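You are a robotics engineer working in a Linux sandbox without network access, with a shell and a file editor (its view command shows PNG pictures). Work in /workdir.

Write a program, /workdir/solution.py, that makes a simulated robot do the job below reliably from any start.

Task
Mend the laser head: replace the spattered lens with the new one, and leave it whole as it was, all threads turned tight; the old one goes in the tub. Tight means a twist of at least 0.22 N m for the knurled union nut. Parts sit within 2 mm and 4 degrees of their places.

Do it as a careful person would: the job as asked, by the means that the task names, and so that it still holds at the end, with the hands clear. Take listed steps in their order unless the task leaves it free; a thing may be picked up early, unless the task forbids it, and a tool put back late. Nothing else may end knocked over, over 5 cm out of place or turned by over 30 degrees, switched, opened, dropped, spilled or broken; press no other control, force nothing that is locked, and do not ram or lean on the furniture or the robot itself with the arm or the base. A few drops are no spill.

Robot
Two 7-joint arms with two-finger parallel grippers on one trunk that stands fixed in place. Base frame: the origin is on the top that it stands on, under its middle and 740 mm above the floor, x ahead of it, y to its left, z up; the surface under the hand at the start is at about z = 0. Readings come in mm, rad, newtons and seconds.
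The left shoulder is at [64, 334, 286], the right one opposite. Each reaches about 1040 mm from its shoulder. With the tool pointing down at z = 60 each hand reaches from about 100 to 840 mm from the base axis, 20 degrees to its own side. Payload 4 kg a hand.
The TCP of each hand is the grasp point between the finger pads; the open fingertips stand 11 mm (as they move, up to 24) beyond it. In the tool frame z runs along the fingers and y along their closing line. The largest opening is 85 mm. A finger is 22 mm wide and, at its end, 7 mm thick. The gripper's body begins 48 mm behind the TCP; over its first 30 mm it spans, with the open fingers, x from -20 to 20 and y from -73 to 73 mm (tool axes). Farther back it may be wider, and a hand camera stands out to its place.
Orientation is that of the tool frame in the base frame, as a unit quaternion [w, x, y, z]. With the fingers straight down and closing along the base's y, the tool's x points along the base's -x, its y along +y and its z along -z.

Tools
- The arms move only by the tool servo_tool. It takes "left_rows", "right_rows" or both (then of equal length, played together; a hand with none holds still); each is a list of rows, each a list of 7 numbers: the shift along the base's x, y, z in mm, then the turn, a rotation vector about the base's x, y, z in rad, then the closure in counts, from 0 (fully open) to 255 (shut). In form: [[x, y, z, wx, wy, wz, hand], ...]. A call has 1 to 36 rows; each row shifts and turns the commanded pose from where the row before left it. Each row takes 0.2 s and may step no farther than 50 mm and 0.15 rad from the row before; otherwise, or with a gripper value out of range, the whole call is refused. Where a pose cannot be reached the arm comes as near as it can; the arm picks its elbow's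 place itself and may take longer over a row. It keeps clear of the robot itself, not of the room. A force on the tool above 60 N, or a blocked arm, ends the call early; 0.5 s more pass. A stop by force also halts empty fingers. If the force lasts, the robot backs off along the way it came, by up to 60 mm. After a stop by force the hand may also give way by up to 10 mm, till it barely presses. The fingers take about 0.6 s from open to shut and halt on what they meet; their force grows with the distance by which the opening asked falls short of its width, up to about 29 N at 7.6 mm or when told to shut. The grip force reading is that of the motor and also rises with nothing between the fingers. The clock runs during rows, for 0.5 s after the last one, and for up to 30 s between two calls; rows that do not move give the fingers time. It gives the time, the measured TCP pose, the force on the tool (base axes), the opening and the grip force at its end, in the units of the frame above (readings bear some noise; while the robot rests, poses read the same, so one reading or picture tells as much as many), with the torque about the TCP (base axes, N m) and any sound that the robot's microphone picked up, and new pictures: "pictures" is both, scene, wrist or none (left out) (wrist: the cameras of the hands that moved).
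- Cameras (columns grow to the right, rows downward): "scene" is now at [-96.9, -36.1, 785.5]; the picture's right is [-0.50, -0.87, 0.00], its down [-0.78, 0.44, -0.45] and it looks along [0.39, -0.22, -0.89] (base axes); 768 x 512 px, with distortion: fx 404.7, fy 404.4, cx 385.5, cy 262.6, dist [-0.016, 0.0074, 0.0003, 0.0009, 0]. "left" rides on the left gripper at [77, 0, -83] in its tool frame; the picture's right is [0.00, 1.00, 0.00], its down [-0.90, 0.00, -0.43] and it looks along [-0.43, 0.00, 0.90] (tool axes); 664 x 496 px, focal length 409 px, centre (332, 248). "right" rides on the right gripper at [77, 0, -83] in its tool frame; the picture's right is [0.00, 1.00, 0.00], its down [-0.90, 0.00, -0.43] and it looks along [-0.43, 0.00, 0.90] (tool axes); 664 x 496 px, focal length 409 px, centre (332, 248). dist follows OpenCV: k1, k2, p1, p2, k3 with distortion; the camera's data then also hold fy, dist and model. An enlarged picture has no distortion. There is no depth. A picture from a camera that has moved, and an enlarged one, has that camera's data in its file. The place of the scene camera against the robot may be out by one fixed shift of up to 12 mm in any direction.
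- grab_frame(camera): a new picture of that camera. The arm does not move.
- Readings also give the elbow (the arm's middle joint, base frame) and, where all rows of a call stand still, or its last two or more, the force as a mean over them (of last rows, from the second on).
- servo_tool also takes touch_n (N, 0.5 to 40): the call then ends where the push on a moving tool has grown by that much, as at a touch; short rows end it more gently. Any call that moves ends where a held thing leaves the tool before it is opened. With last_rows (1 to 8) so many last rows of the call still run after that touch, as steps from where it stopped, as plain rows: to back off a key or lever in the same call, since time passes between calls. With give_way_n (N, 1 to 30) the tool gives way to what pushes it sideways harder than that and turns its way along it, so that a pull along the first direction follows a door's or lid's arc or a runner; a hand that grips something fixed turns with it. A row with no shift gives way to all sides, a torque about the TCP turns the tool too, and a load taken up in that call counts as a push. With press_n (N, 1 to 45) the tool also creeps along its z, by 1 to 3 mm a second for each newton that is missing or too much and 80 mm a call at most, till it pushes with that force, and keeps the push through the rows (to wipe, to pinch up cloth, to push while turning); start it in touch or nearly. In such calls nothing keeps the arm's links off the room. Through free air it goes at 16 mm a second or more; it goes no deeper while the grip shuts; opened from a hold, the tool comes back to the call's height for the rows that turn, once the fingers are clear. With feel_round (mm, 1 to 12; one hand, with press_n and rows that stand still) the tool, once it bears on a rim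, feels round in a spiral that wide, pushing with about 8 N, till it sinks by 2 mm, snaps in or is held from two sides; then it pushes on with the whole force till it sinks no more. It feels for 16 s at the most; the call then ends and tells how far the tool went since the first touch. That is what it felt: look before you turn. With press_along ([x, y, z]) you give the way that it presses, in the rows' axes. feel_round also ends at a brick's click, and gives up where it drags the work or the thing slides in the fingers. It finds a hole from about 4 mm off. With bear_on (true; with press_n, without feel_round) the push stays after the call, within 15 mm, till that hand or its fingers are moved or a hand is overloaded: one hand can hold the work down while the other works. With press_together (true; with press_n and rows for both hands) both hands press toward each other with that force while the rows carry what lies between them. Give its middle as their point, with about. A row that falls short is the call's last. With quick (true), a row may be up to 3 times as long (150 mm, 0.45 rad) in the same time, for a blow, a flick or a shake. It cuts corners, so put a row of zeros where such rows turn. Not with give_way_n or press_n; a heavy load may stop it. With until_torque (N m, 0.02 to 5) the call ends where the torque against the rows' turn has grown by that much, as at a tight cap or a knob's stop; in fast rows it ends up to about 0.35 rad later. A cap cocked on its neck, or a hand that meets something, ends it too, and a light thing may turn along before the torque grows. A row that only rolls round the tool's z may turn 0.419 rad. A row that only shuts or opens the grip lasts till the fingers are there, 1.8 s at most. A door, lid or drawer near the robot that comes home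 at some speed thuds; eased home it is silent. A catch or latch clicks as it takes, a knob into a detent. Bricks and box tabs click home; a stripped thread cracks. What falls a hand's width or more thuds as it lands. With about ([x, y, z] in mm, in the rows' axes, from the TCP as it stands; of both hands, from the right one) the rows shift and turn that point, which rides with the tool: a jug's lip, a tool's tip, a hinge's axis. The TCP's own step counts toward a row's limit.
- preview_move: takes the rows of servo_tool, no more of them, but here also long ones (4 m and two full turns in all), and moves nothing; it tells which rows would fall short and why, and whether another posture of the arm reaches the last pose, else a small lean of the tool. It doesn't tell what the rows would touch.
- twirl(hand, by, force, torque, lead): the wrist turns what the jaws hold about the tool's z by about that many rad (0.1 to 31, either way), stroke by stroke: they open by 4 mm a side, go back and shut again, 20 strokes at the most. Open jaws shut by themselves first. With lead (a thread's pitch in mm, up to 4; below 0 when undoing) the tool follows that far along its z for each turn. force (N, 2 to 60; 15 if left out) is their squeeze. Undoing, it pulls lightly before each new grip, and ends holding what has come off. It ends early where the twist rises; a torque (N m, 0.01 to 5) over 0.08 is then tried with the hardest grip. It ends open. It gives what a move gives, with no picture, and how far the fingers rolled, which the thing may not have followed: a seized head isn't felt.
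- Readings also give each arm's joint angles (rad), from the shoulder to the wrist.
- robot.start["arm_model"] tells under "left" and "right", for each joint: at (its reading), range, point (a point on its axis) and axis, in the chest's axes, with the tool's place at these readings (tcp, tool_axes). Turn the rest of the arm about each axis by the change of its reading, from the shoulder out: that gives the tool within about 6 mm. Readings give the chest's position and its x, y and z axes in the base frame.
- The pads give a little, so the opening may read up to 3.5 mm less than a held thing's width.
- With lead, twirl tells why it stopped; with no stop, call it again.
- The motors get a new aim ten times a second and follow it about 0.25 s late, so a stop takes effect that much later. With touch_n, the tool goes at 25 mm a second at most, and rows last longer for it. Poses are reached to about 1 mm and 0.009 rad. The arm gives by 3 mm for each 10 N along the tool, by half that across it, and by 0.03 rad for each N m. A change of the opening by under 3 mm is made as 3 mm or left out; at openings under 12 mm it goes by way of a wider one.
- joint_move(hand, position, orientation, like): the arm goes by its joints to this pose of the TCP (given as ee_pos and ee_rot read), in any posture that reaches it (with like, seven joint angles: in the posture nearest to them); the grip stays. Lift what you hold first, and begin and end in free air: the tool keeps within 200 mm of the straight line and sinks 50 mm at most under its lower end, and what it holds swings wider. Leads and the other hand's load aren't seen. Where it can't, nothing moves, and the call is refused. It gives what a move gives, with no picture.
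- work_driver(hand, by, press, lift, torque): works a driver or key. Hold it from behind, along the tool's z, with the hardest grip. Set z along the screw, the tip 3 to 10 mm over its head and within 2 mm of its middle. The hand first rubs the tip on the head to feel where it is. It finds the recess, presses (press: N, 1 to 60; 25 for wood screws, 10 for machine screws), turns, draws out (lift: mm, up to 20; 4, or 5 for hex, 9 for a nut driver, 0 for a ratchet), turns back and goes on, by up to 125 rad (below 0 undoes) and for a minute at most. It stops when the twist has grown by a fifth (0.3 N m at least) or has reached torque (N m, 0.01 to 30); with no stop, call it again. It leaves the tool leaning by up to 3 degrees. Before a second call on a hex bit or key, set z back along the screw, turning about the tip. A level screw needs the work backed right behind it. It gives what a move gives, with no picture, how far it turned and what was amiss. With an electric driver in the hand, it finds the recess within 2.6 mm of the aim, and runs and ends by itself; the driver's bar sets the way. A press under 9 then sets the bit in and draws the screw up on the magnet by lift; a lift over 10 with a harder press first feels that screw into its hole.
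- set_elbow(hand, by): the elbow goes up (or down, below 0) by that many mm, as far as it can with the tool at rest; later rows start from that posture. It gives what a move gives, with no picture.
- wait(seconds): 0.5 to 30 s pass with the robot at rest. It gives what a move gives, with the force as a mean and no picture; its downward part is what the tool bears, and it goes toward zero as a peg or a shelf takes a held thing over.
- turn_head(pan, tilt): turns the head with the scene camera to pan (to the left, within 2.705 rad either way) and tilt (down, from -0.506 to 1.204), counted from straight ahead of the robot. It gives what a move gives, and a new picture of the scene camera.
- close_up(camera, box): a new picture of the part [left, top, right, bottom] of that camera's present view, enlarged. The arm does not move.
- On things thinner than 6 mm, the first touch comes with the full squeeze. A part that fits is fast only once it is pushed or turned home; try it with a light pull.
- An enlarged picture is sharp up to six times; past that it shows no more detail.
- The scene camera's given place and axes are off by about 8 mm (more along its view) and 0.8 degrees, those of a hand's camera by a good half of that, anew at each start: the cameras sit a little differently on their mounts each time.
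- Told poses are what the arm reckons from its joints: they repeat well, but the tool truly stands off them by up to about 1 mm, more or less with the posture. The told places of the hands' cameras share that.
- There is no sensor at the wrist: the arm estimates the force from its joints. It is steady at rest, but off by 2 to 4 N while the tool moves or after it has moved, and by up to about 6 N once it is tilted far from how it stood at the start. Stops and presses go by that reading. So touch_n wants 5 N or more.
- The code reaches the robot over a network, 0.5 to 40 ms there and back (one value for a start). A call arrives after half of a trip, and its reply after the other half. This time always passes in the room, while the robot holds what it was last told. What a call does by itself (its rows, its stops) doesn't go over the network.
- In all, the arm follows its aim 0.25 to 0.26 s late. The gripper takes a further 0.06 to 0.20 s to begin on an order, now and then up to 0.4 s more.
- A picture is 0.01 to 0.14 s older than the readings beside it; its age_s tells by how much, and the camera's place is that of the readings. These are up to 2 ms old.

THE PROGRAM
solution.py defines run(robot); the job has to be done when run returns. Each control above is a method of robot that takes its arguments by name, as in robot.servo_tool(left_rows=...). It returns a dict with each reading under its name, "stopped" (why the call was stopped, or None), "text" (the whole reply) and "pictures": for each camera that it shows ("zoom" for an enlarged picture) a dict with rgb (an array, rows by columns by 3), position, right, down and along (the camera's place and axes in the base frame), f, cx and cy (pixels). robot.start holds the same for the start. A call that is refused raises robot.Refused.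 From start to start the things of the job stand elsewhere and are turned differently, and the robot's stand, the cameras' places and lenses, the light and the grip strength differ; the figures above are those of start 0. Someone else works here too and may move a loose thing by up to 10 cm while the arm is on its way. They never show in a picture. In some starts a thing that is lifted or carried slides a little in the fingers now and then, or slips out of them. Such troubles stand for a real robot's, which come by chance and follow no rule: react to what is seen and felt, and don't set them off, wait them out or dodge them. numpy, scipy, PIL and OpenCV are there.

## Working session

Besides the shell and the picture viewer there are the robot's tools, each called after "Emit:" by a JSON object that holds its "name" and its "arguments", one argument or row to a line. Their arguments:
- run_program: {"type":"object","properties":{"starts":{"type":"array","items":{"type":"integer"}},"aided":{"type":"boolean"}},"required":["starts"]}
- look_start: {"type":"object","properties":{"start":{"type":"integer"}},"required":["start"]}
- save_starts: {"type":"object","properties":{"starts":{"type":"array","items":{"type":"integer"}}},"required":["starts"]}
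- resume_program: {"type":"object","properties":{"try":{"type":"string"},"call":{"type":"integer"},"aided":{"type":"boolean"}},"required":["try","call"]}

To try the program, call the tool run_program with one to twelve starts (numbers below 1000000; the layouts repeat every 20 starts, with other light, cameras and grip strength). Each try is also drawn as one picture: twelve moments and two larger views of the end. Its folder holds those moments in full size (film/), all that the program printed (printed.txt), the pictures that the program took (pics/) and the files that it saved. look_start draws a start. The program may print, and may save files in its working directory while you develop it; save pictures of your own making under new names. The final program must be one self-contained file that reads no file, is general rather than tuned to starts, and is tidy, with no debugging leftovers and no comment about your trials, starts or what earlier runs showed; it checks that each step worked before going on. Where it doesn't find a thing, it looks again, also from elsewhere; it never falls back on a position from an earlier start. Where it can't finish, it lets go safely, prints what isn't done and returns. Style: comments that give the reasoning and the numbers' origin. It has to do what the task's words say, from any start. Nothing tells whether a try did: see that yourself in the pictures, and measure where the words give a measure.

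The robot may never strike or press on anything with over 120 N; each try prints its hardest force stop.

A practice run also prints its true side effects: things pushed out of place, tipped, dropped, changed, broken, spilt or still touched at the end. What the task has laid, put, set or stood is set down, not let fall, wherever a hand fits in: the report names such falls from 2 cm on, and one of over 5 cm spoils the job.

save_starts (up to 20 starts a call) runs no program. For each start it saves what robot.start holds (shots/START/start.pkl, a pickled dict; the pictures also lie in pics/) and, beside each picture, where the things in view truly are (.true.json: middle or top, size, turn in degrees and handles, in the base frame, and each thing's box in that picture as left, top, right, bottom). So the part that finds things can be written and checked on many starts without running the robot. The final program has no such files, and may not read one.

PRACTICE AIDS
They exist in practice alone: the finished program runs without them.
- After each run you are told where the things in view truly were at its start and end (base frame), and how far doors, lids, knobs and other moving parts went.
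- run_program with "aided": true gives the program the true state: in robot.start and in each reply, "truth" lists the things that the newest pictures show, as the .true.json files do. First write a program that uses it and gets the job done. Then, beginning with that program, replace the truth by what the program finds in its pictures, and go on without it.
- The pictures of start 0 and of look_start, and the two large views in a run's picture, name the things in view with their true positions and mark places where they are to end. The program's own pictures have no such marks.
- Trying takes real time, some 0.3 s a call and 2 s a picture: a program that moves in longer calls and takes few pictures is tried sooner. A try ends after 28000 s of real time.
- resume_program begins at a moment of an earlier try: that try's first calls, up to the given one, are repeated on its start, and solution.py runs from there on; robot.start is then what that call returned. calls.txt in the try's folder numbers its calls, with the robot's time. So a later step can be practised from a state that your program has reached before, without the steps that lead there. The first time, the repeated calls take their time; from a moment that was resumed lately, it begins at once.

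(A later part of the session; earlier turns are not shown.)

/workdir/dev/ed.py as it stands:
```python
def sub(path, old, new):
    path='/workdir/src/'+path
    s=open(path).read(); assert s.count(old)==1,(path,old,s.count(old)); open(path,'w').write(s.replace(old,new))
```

View /tmp/a.png

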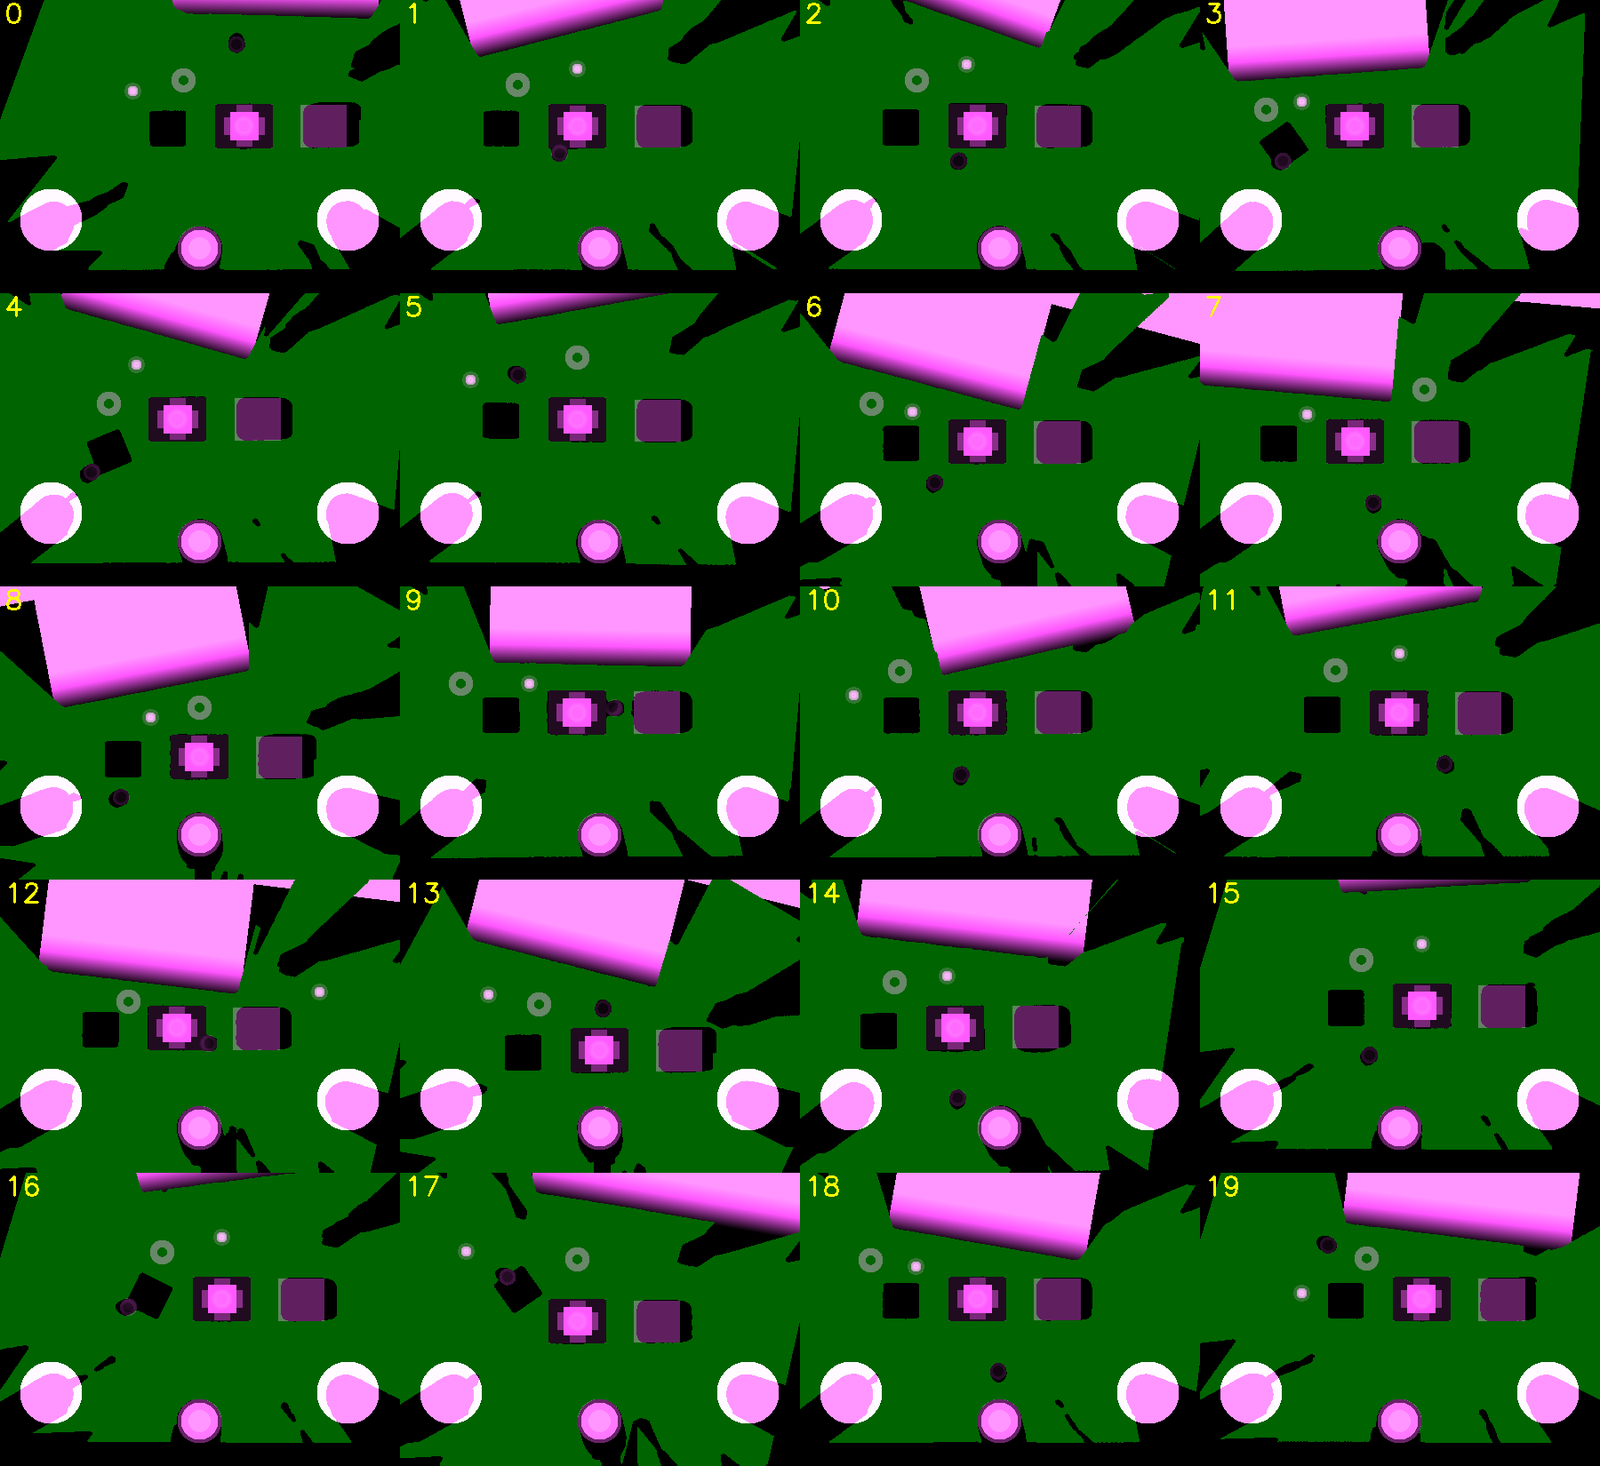

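```bash
cd /workdir; ls; cat dev/build.sh; cat dev/hook.sh; cat dev/br.sh; wc -l src/*; cat /tmp/ed6.py
```

```text
dev
out.txt
pics
runs
shots
solution.py
src
start0
#!/bin/bash
cd /workdir
if [ "$1" = final ]; then cat src/[a-z]_*.py | grep -v '#D$' > solution.py; else cat src/[a-z]_*.py dev/dbg.py > solution.py; fi
python3 -c "import ast;ast.parse(open('/workdir/solution.py').read())"
#!/bin/bash
cd /workdir; (cat src/[a-z]_*.py dev/dbg.py; sed "s|^SCEN = .*|SCEN = $2|" dev/$1.py) > solution.py
#!/bin/bash
# brief log
for d in /workdir/runs/$1*; do echo "== $d"; grep -v "judge\| pic \|elbow\|raised\|the force on the tool changed\|ROUGH\|best left 2.8\|in hand\|spare" $d/out.txt | awk '/preview/{n++; if(n>2) next} !/preview/{if(n>2) print "   (",n,"previews)"; n=0} {print}' | cut -c1-${2:-150}; done
  101 src/a_head.py
  261 src/b_vision.py
  180 src/c_find.py
  251 src/d_arm.py
  127 src/e_room.py
  906 src/f_job.py
 1826 total
exec(open('/workdir/dev/ed.py').read())
sub('e_room.py', '''    def heights(self, parts, hollow_tub):
        top = self.fixed.astype(np.float32)
        if self.tub:
            inside = in_box(GRID, *self.tub, TUB_HALF - 5) & hollow_tub
            top = np.maximum(top, in_box(GRID, *self.tub, TUB_HALF) * np.where(inside, TUB_FLOOR, TUB_RIM))
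''', '''    def heights(self, parts, work_in_tub):
        """The tub's wall is thickened on the side away from the work, lest the fingers close on it with a part."""
        top = self.fixed.astype(np.float32)
        if self.tub:
            walls = np.where(in_box(GRID, *self.tub, TUB_HALF - 5) & work_in_tub, TUB_FLOOR, TUB_RIM)
            top = np.maximum(top, walls * in_box(GRID, *self.tub, TUB_HALF + 20 * work_in_tub))
''')
sub('f_job.py', '''        """The tub counts as solid unless the work is in it, lest the fingers close on its wall along with a part."""
''', '')
sub('f_job.py', '''        blocked = room.heights > max(points[:, 2].min(), 0) + 3
        if self.in_tub(part):
            blocked |= ~in_box(GRID, *self.bench.tub, TUB_HALF)
''', '''        blocked = room.heights > max(points[:, 2].min() + 3, TUB_FLOOR)
''')
sub('f_job.py', '''                if clear:
                    found.append(''', '''                if clear and failed < 3:
                    found.append(''')
sub('f_job.py', '''        cost[(bare < 32) | (free < 45)''', '''        if self.bench.tub:    # what falls into the tub is hard to get out, so the way there should not cross it
            cost += 0.05 * np.clip((GRID - self.bench.head[:2]) @ unit(self.bench.tub[0] - self.bench.head[:2]), 0, 100)
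        cost[(bare < 32) | (free < 45)''')
```

```bash
cd /workdir; dev/build.sh final; cp solution.py /tmp/final_v9.py; rm -rf /tmp/bak_v9; cp -r src /tmp/bak_v9; awk 'length>120' solution.py; grep -n "dbg\|#D" solution.py; wc -l solution.py; sed -n 1,380p solution.py
```

```text
1790 solution.py
"""Mend the laser head: nut off, nozzle off, spattered lens into the tub, new lens in, nozzle on, nut tight.

Lengths are in mm, angles in rad, forces in N, and places in the base frame, unless said otherwise.
"""
from collections import namedtuple
from contextlib import suppress
from itertools import product

import cv2
import numpy as np
from scipy.optimize import least_squares
from scipy.spatial.transform import Rotation

UP = np.array([0.0, 0.0, 1.0])
AROUND = np.radians(np.arange(0, 360, 15))    # the headings that a search tries
RING = np.c_[np.cos(AROUND), np.sin(AROUND), 0 * AROUND]


class Setback(Exception):
    """One attempt went wrong; the step can be tried again."""


class Slip(Setback):
    """The part in the fingers has left them."""

    def __init__(self, part):
        super().__init__(f"the {part.name} slipped out of the fingers")
        self.part = part


class Trouble(Exception):
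    """A step could not be done, though it was tried again."""


# ---------------------------------------------------------------- geometry

def turn(vector):
    return Rotation.from_rotvec(vector).as_matrix()


def turn_of(matrix):
    return Rotation.from_matrix(matrix).as_rotvec()


def unit(v):
    v = np.asarray(v, float)
    return v / np.maximum(np.linalg.norm(v, axis=-1, keepdims=True), 1e-12)


def norm(v):
    return float(np.linalg.norm(v))


def wrap(angle):
    return (angle + np.pi) % (2 * np.pi) - np.pi


def at(place, z):
    return np.array([place[0], place[1], z], float)


def angle_between(a, b):
    return float(np.arctan2(norm(np.cross(a, b)), np.dot(a, b)))


def swing(a, b):
    """The shortest turn that takes direction a to direction b, as a rotation vector."""
    about = np.cross(a, b)
    if norm(about) < 1e-9:
        about = np.cross(a, [0.6, 0.8, 0.0] if abs(a[2]) > 0.5 else UP)
    return unit(about) * angle_between(a, b)


class Pose(namedtuple("Pose", "foot axis")):
    """Where a round part is: the middle of its underside, and the direction from there to its top."""

    @property
    def axes(self):
        return turn(swing(UP, self.axis))

    @property
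    def tilt(self):
        return angle_between(self.axis, UP)

    def point(self, height):
        return self.foot + height * self.axis

    def lifted(self, by):
        return Pose(self.foot + by * UP, self.axis)

    def changed(self, step):
        """Shifted by step[:3] and leant by step[3:]."""
        return Pose(self.foot + step[:3], unit(self.axes @ [step[3], step[4], 1.0]))

    def seen_from(self, origin, axes):
        return Pose(axes.T @ (self.foot - origin), axes.T @ self.axis)

    def carried_by(self, origin, axes):
        return Pose(origin + axes @ self.foot, axes @ self.axis)


# ---------------------------------------------------------------- the parts' shapes

class Shape:
    """A solid of revolution, given by its outline: (radius, height, stuff of the face up to the next point)."""

    def __init__(self, *outlines):
        faces = [(a, b) for line in outlines for a, b in zip(line, line[1:])]
        self.r0, self.z0, self.r1, self.z1 = np.array([[*a[:2], *b[:2]] for a, b in faces], float).T
        self.stuff = np.array([a[2] for a, _ in faces] + ["air"])
        self.rings = sorted({p[:2] for line in outlines for p in line if p[0] > 0})
        self.radius, self.height = self.r0.max(), self.z0.max()

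    def cast(self, eye, rays):
        """For each ray from the eye (in the shape's own axes): how far it gets, and the face it meets (-1: none)."""
        flat = self.z0 == self.z1
        slope = (self.r1 - self.r0) / np.where(flat, 1.0, self.z1 - self.z0)
        dx, dy, dz = rays.T[:, :, None]
        r_eye = self.r0 + slope * (eye[2] - self.z0)
        a = dx ** 2 + dy ** 2 - (slope * dz) ** 2
        b = eye[0] * dx + eye[1] * dy - r_eye * slope * dz
        c = eye[0] ** 2 + eye[1] ** 2 - r_eye ** 2
        with np.errstate(all="ignore"):
            t = (self.z0 - eye[2]) / dz
            r = np.hypot(eye[0] + t * dx, eye[1] + t * dy)
            reach = np.where(flat & (t > 0) & ((r - self.r0) * (r - self.r1) <= 0), t, np.inf)
            for sign in (-1, 1):
                t = (-b + sign * np.sqrt(b * b - a * c)) / a
                z = eye[2] + t * dz
                reach = np.where(~flat & (t > 0) & (t < reach) & ((z - self.z0) * (z - self.z1) <= 0), t, reach)
        nearest = reach.min(axis=1)
        return nearest, np.where(np.isfinite(nearest), reach.argmin(axis=1), -1)

    def points(self, pose, spacing=8.0):
        """Points all over its surface."""
        count = int(max(self.height, self.radius) / spacing) + 2
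        r, z = (np.linspace(a, b, count).reshape(-1, 1) for a, b in ((self.r0, self.r1), (self.z0, self.z1)))
        a = np.linspace(0, 2 * np.pi, int(2 * np.pi * self.radius / spacing), endpoint=False)
        return pose.foot + np.stack([r * np.cos(a), r * np.sin(a), z + 0 * a], -1).reshape(-1, 3) @ pose.axes.T

    def resting(self, spot, axis):
        """Its pose with its axis this way, its middle over the spot and its lowest point on it."""
        lowest = min(z * axis[2] - r * norm(axis[:2]) for r, z in self.rings)
        return Pose(at(spot - axis * self.height / 2, spot[2] - lowest), axis)

    def lines(self, eye, spacing):
        """Points, with their tangents, on all rims and on the flanks' outlines as seen from the eye."""
        points, tangents = [], []
        for r, z in self.rings:
            a = np.linspace(0, 2 * np.pi, max(16, int(2 * np.pi * r / spacing)), endpoint=False)
            points.append(np.c_[r * np.cos(a), r * np.sin(a), np.full(len(a), z)])
            tangents.append(np.c_[-np.sin(a), np.cos(a), 0 * a])
        for r0, z0, r1, z1 in zip(self.r0, self.z0, self.r1, self.z1):
            count = int(abs(z1 - z0) / spacing)
            grazing = (r0 + (r1 - r0) * (eye[2] - z0) / (z1 - z0)) / max(norm(eye[:2]), 1e-6) if count else 1
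            if abs(grazing) < 1:
                for a in np.arctan2(eye[1], eye[0]) + np.arccos(grazing) * np.array([-1, 1]):
                    ends = np.array([[r * np.cos(a), r * np.sin(a), z] for r, z in ((r0, z0), (r1, z1))])
                    points.append(ends[0] + np.outer((np.arange(count) + 0.5) / count, ends[1] - ends[0]))
                    tangents.append(np.tile(unit(ends[1] - ends[0]), (count, 1)))
        return np.vstack(points), np.vstack(tangents)


def raised(outline, by):
    return [(r, z + by, stuff) for r, z, stuff in outline]


# The outlines are measured in enlarged pictures of the parts.
LENS_OUTLINE = [(0, 7.2, "glass"), (13.1, 7.2, "blue"), (13.1, 14, "blue"), (14.1, 15, "blue"), (17.45, 15, "blue"),
                (17.95, 14.5, "blue"), (17.95, 0.6, "blue"), (17.35, 0, "blue"), (14.1, 0, "blue"), (13.1, 1, "blue"),
                (13.1, 4, "glass"), (0, 4, "")]
NOZZLE_OUTLINE = [(0, 70, "hollow"), (1.8, 70, "hollow"), (1.8, 84, "copper"), (4, 84, "copper"),
                  (10.65, 60.2, "copper"), (10.35, 55.5, "steel"), (10.9, 55, "steel"), (10.9, 17.6, "brass"),
                  (17.92, 17.6, "brass"), (17.92, 6, "brass"), (12.5, 6, "brass"), (12.5, 0, "brass"),
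                  (7.6, 0, "bore"), (7.6, 17, "bore"), (0, 17, "")]
NUT_OUTLINE = [(12, 32, "hollow"), (12, 34.3, "dark"), (13, 35, "dark"), (25.7, 35, "dark"), (26.2, 34.5, "dark"),
               (26.2, 30, "dark"), (26.7, 29.5, "dark"), (26.7, 0.8, "dark"), (25.8, 0, "dark"), (22.5, 0, "hollow"),
               (22.5, 32, "hollow"), (12, 32, "")]
NECK_OUTLINE = [(0, 97, "window"), (11.9, 97, "window"), (11.9, 99, "steel"), (18.5, 99, "steel"),
                (18.5, 101, "steel"), (19.7, 102, "steel"), (22, 102, "steel"), (22, 90, "steel"), (0, 90, "")]


# ---------------------------------------------------------------- pictures

USUAL_GREEN = np.float32([95, 130, 105])


def ramp(x, low, high):
    return np.clip((x - low) / (high - low), 0, 1)


def camera_axes(picture):
    return np.array([picture["right"], picture["down"], picture["along"]], float).T


def bench_colour(picture):
    """The bench's green as this camera shows it in this light."""
    pixels = picture["rgb"][::4, ::4].reshape(-1, 3).astype(np.float32)
    green = pixels[(pixels[:, 1] > 1.15 * pixels[:, 0]) & (pixels[:, 1] > 1.04 * pixels[:, 2])]
    return np.median(green, axis=0) if len(green) > 500 else USUAL_GREEN


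class View:
    """A picture with its camera's place and axes (columns: right, down, along)."""

    def __init__(self, picture, eye, axes, bench, hidden=()):
        self.eye, self.axes, self.f = eye, axes, picture["f"]
        self.centre = np.array([picture["cx"], picture["cy"]]) - 0.5    # counted from the first pixel's middle
        self.rgb = cv2.GaussianBlur(picture["rgb"].astype(np.float32), (0, 0), 0.7)
        self.bench = bench
        self.clear = np.ones(self.rgb.shape[:2], np.uint8)
        for corners in hidden:
            ahead = corners[(corners - eye) @ axes[:, 2] > 5]
            cv2.fillConvexPoly(self.clear, cv2.convexHull(self.project(ahead).astype(np.int32)), 0)
        self.maps = {}

    def project(self, points):
        d = (np.asarray(points) - self.eye) @ self.axes
        return self.centre + self.f * d[..., :2] / np.maximum(d[..., 2:], 1e-3)

    def rays(self, pixels):
        d = (np.asarray(pixels, float) - self.centre) / self.f
        return unit(np.concatenate([d, np.ones_like(d[..., :1])], axis=-1) @ self.axes.T)

    def on_level(self, pixels, z):
        rays = self.rays(pixels)
        return self.eye + rays * (z - self.eye[2]) / np.minimum(rays[..., 2:], -1e-3)

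    def scale(self, points):
        """Pixels to the mm at these points."""
        return self.f / np.maximum((np.asarray(points) - self.eye) @ self.axes[:, 2], 1e-3)

    @staticmethod
    def sample(image, pixels):
        pixels = np.clip(pixels, -9999, 9999).astype(np.float32)
        pixels = pixels if pixels.ndim == 3 else pixels[:, None]
        return cv2.remap(image, pixels[..., 0], pixels[..., 1], cv2.INTER_LINEAR, borderValue=0)

    def shows(self, pixels):
        """Which of these pixels lie in the picture and are not behind the fingers."""
        return self.sample(self.clear, pixels).reshape(pixels.shape[:-1]) > 0

    def like(self, stuff):
        """How much each pixel has this stuff's colour, 0 to 1; None for stuff without a colour of its own.

        The colours are first scaled so that the bench has its usual green, which takes out light and cast.
        """
        if stuff not in self.maps:
            r, g, b = np.moveaxis(self.rgb * (USUAL_GREEN / self.bench), 2, 0)
            top = np.maximum(np.maximum(r, g), b) + 8
            green, bluer = g - (r + b) / 2, (b - g) / top
            tests = {
                "bench": lambda: ramp((g - np.maximum(r, b)) / top, 0.04, 0.10) * ramp(green, 9, 15),
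                # The lens's ring turns purple where it mirrors the tub, and cyan in glare or beside the bench.
                "blue": lambda: np.maximum(ramp(bluer, 0.17, 0.33) * ramp((b - r) / top, -0.15, 0.0),
                                           ramp(bluer, 0.03, 0.13) * ramp(np.maximum(b - r, r - g) / top, 0.28, 0.42)),
                "window": lambda: ramp(r, 90, 50),
                "hollow": lambda: ramp(top, 60, 30),
                "red": lambda: ramp((r - g) / top, 0.25, 0.4) * ramp((g - b) / top, 0.11, 0.05),
                "copper": lambda: ramp((r - g) / top, 0.18, 0.32) * ramp((g - b) / top, 0.05, 0.13),
                "brass": lambda: ramp((np.minimum(r, g) - b) / top, 0.17, 0.33) * ramp((r - g) / top, 0.42, 0.3),
                "dark": lambda: ramp(top, 150, 115) * ramp(green, 19, 9) * ramp(abs(r - b) / top, 0.3, 0.18),
            }
            self.maps[stuff] = tests[stuff]().astype(np.float32) if stuff in tests else None
        return self.maps[stuff]


def meet(view, shape, pose, pixels):
    """How far the rays of these pixels get, and which faces of the shape they meet."""
    return shape.cast(pose.axes.T @ (view.eye - pose.foot), view.rays(pixels) @ pose.axes)


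# Points of a shape, counted from its foot with its axis this way, and the pixels at which they were found.
Edges = namedtuple("Edges", "axis points normals targets tried")


def find_edges(view, shape, pose, reach, screens=()):
    """Look across each visible border between two stuffs, up to reach mm either way, for where it truly is."""
    points, tangents = shape.lines(pose.axes.T @ (view.eye - pose.foot), 1.5)
    points, tangents = points @ pose.axes.T, tangents @ pose.axes.T
    world = pose.foot + points
    pixels = view.project(world)
    normals = unit((view.project(world + 0.1 * tangents) - pixels)[:, ::-1] * [1, -1])
    across = normals * view.scale(world)[:, None]    # one mm across the border, in pixels
    distance = np.linalg.norm(world - view.eye, axis=1)
    (far_a, face_a), (far_b, face_b) = (meet(view, shape, pose, pixels + s * across) for s in (-0.1, 0.1))
    stuff_a, stuff_b = shape.stuff[face_a], shape.stuff[face_b]
    keep = (stuff_a != stuff_b) & (np.minimum(far_a, far_b) > distance - 3)
    keep &= view.shows(pixels - 1.5 * across) & view.shows(pixels + 1.5 * across)
    for other in screens:
        for s in (-2, 2):
            keep &= meet(view, *other, pixels + s * across)[0] > distance
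    coloured = [s for s in set(shape.stuff) if view.like(s) is not None]
    keep &= np.isin(stuff_a, coloured) | np.isin(stuff_b, coloured)
    points, pixels, normals, across, stuff_a, stuff_b = (
        v[keep] for v in (points, pixels, normals, across, stuff_a, stuff_b))
    if not len(points):
        return Edges(pose.axis, points, normals, pixels, 0)
    grain = 1 / view.scale(pose.foot)    # one pixel, in mm
    reach = max(reach, 1.5 * grain)
    step = max(0.06, reach / 30)
    half = int(np.ceil(max(0.8, reach / 4, 2 * grain) / step))
    offsets = np.arange(-int(reach / step) - half, int(reach / step) + half + 1) * step
    track = pixels[:, None] + offsets[None, :, None] * across[:, None]
    seen = view.shows(track)

    def rise(signal, width):
        """Mean after less mean before, for each offset within reach."""
        total = np.cumsum(signal, axis=1) - signal / 2
        part = lambda k: total[:, half + k:total.shape[1] - half + k]
        return (part(width) - 2 * part(0) + part(-width)) / width

    colours, width = view.sample(view.rgb, track), min(half, max(1, int(max(0.2, grain) / step)))
    steep = np.linalg.norm(rise(colours, width), axis=2)
    # Dark grey against steel or shadow shows only as a step in the light, of a tenth or so.
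    contrast = steep / (np.linalg.norm(colours[:, half:-half], axis=2) + 30)
    score = 0.45 * ((stuff_a == "dark") | (stuff_b == "dark"))[:, None] * ramp(contrast, 0.03, 0.12)
    for stuff in coloured:
        side = (stuff_b == stuff).astype(float) - (stuff_a == stuff)
        score = score + side[:, None] * rise(view.sample(view.like(stuff), track), half)
    score = score * (seen[:, :-2 * half] & seen[:, 2 * half:])
    inner = offsets[half:-half]
    best = (score * (1 - 0.3 * (inner / reach) ** 2)).argmax(axis=1)
    good = score.max(axis=1) > 0.3
    # The colour maps are not linear in the light, so the steepest change of the colour itself sets the place.
    steep = steep * (abs(inner - inner[best][:, None]) <= max(0.4, 2 * width * step))
    weight = np.maximum(steep - 0.6 * steep.max(axis=1, keepdims=True), 0) + 1e-9
    found = (weight * inner).sum(axis=1) / weight.sum(axis=1)
    return Edges(pose.axis, points[good], normals[good], (pixels + found[:, None] * across)[good], len(points))


def misfit(view, pose, edges):
    """How far, in mm, the shape's borders lie from those found."""
    world = pose.foot + edges.points @ turn(swing(edges.axis, pose.axis)).T
    return ((view.project(world) - edges.targets) * edges.normals).sum(axis=1) / view.scale(world)


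FREE = np.array([30, 30, 10, 0.4, 0.4])          # how far a fit may stray from its guess: x, y, z, two leans
STANDING = np.array([30, 30, 0.02, 1e-4, 1e-4])


def fit(view, shape, guess, freedom=FREE, reach=6.0, screens=()):
    """The pose that lays the shape's borders on the picture's, and the share of them that then agree."""
    step, pose, agree = np.zeros(5), guess, 0.0
    for span in [reach] + [s for s in (6.0, 4.0, 2.5, 1.5, 1.0, 0.7) if s <= reach]:
        edges = find_edges(view, shape, pose, span, screens)
        if len(edges.points) < 12:
            return pose, 0.0
        spread = max(span / 5, 0.4 / view.scale(pose.foot))
        # Height and lean show only in small differences, so they stay near the guess until the rest is close.
        scale = freedom * [1, 1, *[min(1, 1 / span ** 2)] * 3]
        for _ in range(4):
            base = misfit(view, guess.changed(step), edges)
            slopes = np.array([misfit(view, guess.changed(step + 1e-4 * e), edges) - base for e in np.eye(5)]).T / 1e-4
            weight = 0.2 / (spread ** 2 + base ** 2)    # neighbouring points err alike: five count as one
            step = step - np.linalg.solve(slopes.T @ (weight[:, None] * slopes) + np.diag(scale ** -2),
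                                          slopes.T @ (weight * base) + step / scale ** 2)
        pose = guess.changed(step)
        agree = (abs(misfit(view, pose, edges)) < max(0.5, 0.8 / view.scale(pose.foot))).sum() / max(edges.tried, 40)
    return pose, agree


def coverage(view, shape, pose, screens=()):
    """How well the picture's colours fill the shape and end with it: their overlap over their union."""
    middle = pose.point((shape.height + shape.z0.min()) / 2)
    size = (np.hypot(shape.radius, (shape.height - shape.z0.min()) / 2) + 4) * view.scale(middle)
    steps = np.linspace(-size, size, 28)
    pixels = view.project(middle) + np.stack(np.meshgrid(steps, steps), axis=-1).reshape(-1, 2)
    reach, face = meet(view, shape, pose, pixels)
    seen = view.shows(pixels)
    for other in screens:
        seen &= meet(view, *other, pixels)[0] >= np.minimum(reach, norm(middle - view.eye))
    stuff = shape.stuff[face]
    both = either = hidden = 0.0
    for name in set(shape.stuff) & {"blue", "copper", "brass", "dark", "window"}:
        wanted = np.isin(stuff, [name, "hollow"] if name == "dark" else name)
        found = view.sample(view.like(name), pixels)[:, 0]
        both += found[seen & wanted].sum()
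        either += (seen & wanted).sum() + found[seen & (face < 0)].sum() / 2
        hidden += (~seen & wanted).sum()
```

Emit:
{"name": "run_program", "arguments": {
  "starts": [1040,1041,1042,1043,1044,1045,1046,1047,1048,1049],
  "aided": false
}}

```text
start 1040: the program ran to its end; ended at 628 s after 388 calls; force stops 0; side effects: none; picture: runs/060_start1040/film.png
truly, at the start (base frame, mm): new lens middle [458.0, -84.0, 8.0], turned 133.0 degrees; welding nozzle middle [275.0, -100.0, 150.0], turned -90.0 degrees; knurled union nut middle [275.0, -100.0, 114.0], turned -90.0 degrees; used tub top [275.0, -285.0, 4.0], turned -90.0 degrees; tub middle [275.0, -285.0, 16.0], turned -90.0 degrees
truly, at the end (base frame, mm): welding nozzle middle [275.0, -100.0, 150.0], turned -103.0 degrees; knurled union nut middle [275.0, -100.0, 114.0], turned 62.0 degrees; spattered lens middle [277.0, -285.0, 12.0], turned -58.0 degrees; used tub top [275.0, -285.0, 4.0], turned -90.0 degrees
The laser head is mended.

start 1041: the program ran to its end; ended at 614 s after 391 calls; force stops 0; side effects: none; picture: runs/060_start1041/film.png
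truly, at the start (base frame, mm): new lens middle [216.0, 90.0, 13.0], turned -174.0 degrees; welding nozzle middle [275.0, 50.0, 150.0], turned -90.0 degrees; knurled union nut middle [275.0, 50.0, 114.0], turned -90.0 degrees; used tub top [275.0, -135.0, 4.0], turned -90.0 degrees; laser head leaflet middle [574.0, 91.0, 133.0], turned -76.0 degrees; optics pad middle [270.0, 220.0, 3.0], turned -90.0 degrees; tub middle [275.0, -135.0, 16.0], turned -90.0 degrees
truly, at the end (base frame, mm): welding nozzle middle [275.0, 49.0, 150.0], turned -81.0 degrees; knurled union nut middle [275.0, 50.0, 114.0], turned 48.0 degrees; spattered lens middle [276.0, -135.0, 12.0], turned -60.0 degrees; used tub top [275.0, -135.0, 4.0], turned -90.0 degrees
Once more, as the new lens is not where it should be.
The laser head is mended.

start 1042: the program ran to its end; ended at 623 s after 401 calls; force stops 0; side effects: none; picture: runs/060_start1042/film.png
truly, at the start (base frame, mm): new lens middle [196.0, 92.0, 8.0], turned 169.0 degrees; welding nozzle middle [275.0, 50.0, 150.0], turned -90.0 degrees; knurled union nut middle [275.0, 50.0, 114.0], turned -90.0 degrees; used tub top [275.0, -135.0, 4.0], turned -90.0 degrees; tub middle [275.0, -135.0, 16.0], turned -90.0 degrees; laser head leaflet middle [608.0, 76.0, 133.0], turned -109.0 degrees; optics pad middle [270.0, 220.0, 3.0], turned -90.0 degrees
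truly, at the end (base frame, mm): welding nozzle middle [275.0, 49.0, 150.0], turned -81.0 degrees; knurled union nut middle [275.0, 50.0, 114.0], turned 45.0 degrees; spattered lens middle [276.0, -134.0, 12.0], turned -60.0 degrees; used tub top [275.0, -135.0, 4.0], turned -90.0 degrees
Looking for it, as the new lens slipped out of the fingers.
The laser head is mended.

start 1043: the program ran to its end; ended at 588 s after 364 calls; force stops 0; side effects: none; picture: runs/060_start1043/film.png
truly, at the start (base frame, mm): new lens middle [198.0, 261.0, 14.0], turned -21.0 degrees; welding nozzle middle [275.0, 100.0, 150.0], turned -90.0 degrees; knurled union nut middle [275.0, 100.0, 114.0], turned -90.0 degrees; used tub top [275.0, -85.0, 4.0], turned -90.0 degrees; laser head leaflet middle [485.0, 160.0, 133.0], turned -86.0 degrees; optics pad middle [231.0, 258.0, 3.0], turned -55.0 degrees; tub middle [275.0, -85.0, 16.0], turned -90.0 degrees
truly, at the end (base frame, mm): welding nozzle middle [275.0, 100.0, 150.0], turned -87.0 degrees; knurled union nut middle [275.0, 100.0, 114.0], turned 59.0 degrees; spattered lens middle [277.0, -85.0, 12.0], turned -75.0 degrees; used tub top [275.0, -85.0, 4.0], turned -90.0 degrees
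The laser head is mended.

start 1044: the program ran to its end; ended at 688 s after 436 calls; force stops 0; side effects: none; picture: runs/060_start1044/film.png
truly, at the start (base frame, mm): new lens middle [157.0, 242.0, 11.0], turned -123.0 degrees; welding nozzle middle [275.0, 50.0, 150.0], turned -90.0 degrees; knurled union nut middle [275.0, 50.0, 114.0], turned -90.0 degrees; used tub top [275.0, -135.0, 4.0], turned -90.0 degrees; laser head leaflet middle [557.0, 70.0, 133.0], turned -106.0 degrees; tub middle [275.0, -135.0, 16.0], turned -90.0 degrees
truly, at the end (base frame, mm): welding nozzle middle [276.0, 50.0, 150.0], turned -83.0 degrees; knurled union nut middle [275.0, 50.0, 114.0], turned 15.0 degrees; spattered lens middle [276.0, -135.0, 12.0], turned -59.0 degrees; used tub top [275.0, -135.0, 4.0], turned -90.0 degrees
Looking for it, as the new lens slipped out of the fingers.
The laser head is mended.

start 1045: the program ran to its end; ended at 581 s after 362 calls; force stops 0; side effects: none; picture: runs/060_start1045/film.png
truly, at the start (base frame, mm): new lens middle [373.0, 184.0, 8.0], turned 127.0 degrees; welding nozzle middle [275.0, 50.0, 150.0], turned -90.0 degrees; knurled union nut middle [275.0, 50.0, 114.0], turned -90.0 degrees; used tub top [275.0, -135.0, 4.0], turned -90.0 degrees; optics pad middle [270.0, 220.0, 3.0], turned -90.0 degrees; laser head leaflet middle [619.0, 43.0, 133.0], turned -79.0 degrees; tub middle [275.0, -135.0, 16.0], turned -90.0 degrees
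truly, at the end (base frame, mm): welding nozzle middle [276.0, 50.0, 150.0], turned -68.0 degrees; knurled union nut middle [275.0, 50.0, 114.0], turned 72.0 degrees; spattered lens middle [277.0, -135.0, 12.0], turned -61.0 degrees; used tub top [275.0, -135.0, 4.0], turned -90.0 degrees
The laser head is mended.

start 1046: the program ran to its end; ended at 192 s after 119 calls; force stops 0; side effects: none; picture: runs/060_start1046/film.png
truly, at the start (base frame, mm): new lens middle [132.0, 145.0, 8.0], turned -140.0 degrees; welding nozzle middle [225.0, 50.0, 150.0], turned -90.0 degrees; knurled union nut middle [225.0, 50.0, 114.0], turned -90.0 degrees; used tub top [225.0, -135.0, 4.0], turned -90.0 degrees; laser head leaflet middle [442.0, 131.0, 133.0], turned -105.0 degrees
truly, at the end (base frame, mm): new lens middle [132.0, 145.0, 8.0], turned -140.0 degrees; welding nozzle middle [225.0, 50.0, 150.0], turned -90.0 degrees; knurled union nut middle [225.0, 50.0, 114.0], turned -90.0 degrees; used tub top [225.0, -135.0, 4.0], turned -90.0 degrees
Looking on, as the views of the head do not agree.
Looking on, as the views of the head do not agree.
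Looking on, as the views of the head do not agree.
Looking on, as the views of the head do not agree.
Stopping, as the laser head was not found.
Not done: the new lens is not in its place on the head; the nozzle is not in its place on the head; the union nut is not in its place on the head; the spattered lens is not set down in the tub.

start 1047: the program ran to its end; ended at 603 s after 383 calls; force stops 0; side effects: none; picture: runs/060_start1047/film.png
truly, at the start (base frame, mm): new lens middle [88.0, 59.0, 8.0], turned 79.0 degrees; welding nozzle middle [225.0, 100.0, 150.0], turned -90.0 degrees; knurled union nut middle [225.0, 100.0, 114.0], turned -90.0 degrees; used tub top [225.0, -85.0, 4.0], turned -90.0 degrees; laser head leaflet middle [428.0, 220.0, 133.0], turned -95.0 degrees; optics pad middle [220.0, 270.0, 3.0], turned -90.0 degrees; tub middle [225.0, -85.0, 16.0], turned -90.0 degrees
truly, at the end (base frame, mm): welding nozzle middle [226.0, 100.0, 150.0], turned -97.0 degrees; knurled union nut middle [225.0, 100.0, 114.0], turned 49.0 degrees; spattered lens middle [227.0, -85.0, 12.0], turned -58.0 degrees; used tub top [225.0, -85.0, 4.0], turned -90.0 degrees
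Looking for it, as the union nut slipped out of the fingers.
The laser head is mended.

start 1048: the program ran to its end; ended at 599 s after 373 calls; force stops 0; side effects: none; picture: runs/060_start1048/film.png
truly, at the start (base frame, mm): new lens middle [84.0, 176.0, 8.0], turned 100.0 degrees; welding nozzle middle [175.0, 0.0, 150.0], turned -90.0 degrees; knurled union nut middle [175.0, 0.0, 114.0], turned -90.0 degrees; used tub top [175.0, -185.0, 4.0], turned -90.0 degrees; laser head leaflet middle [421.0, 114.0, 133.0], turned -79.0 degrees
truly, at the end (base frame, mm): welding nozzle middle [175.0, -1.0, 150.0], turned -103.0 degrees; knurled union nut middle [175.0, 0.0, 114.0], turned 63.0 degrees; spattered lens middle [177.0, -185.0, 12.0], turned -45.0 degrees; used tub top [175.0, -185.0, 4.0], turned -90.0 degrees
The laser head is mended.

start 1049: the program ran to its end; ended at 605 s after 381 calls; force stops 0; side effects: none; picture: runs/060_start1049/film.png
truly, at the start (base frame, mm): new lens middle [285.0, -34.0, 8.0], turned 55.0 degrees; welding nozzle middle [275.0, 50.0, 150.0], turned -90.0 degrees; knurled union nut middle [275.0, 50.0, 114.0], turned -90.0 degrees; used tub top [275.0, -135.0, 4.0], turned -90.0 degrees; laser head leaflet middle [478.0, 21.0, 133.0], turned -92.0 degrees; tub middle [275.0, -135.0, 16.0], turned -90.0 degrees
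truly, at the end (base frame, mm): welding nozzle middle [275.0, 50.0, 150.0], turned 12.0 degrees; knurled union nut middle [275.0, 50.0, 114.0], turned 63.0 degrees; spattered lens middle [277.0, -135.0, 12.0], turned -73.0 degrees; used tub top [275.0, -135.0, 4.0], turned -90.0 degrees
Once more, as no grip had room at the new lens.
The laser head is mended.
```

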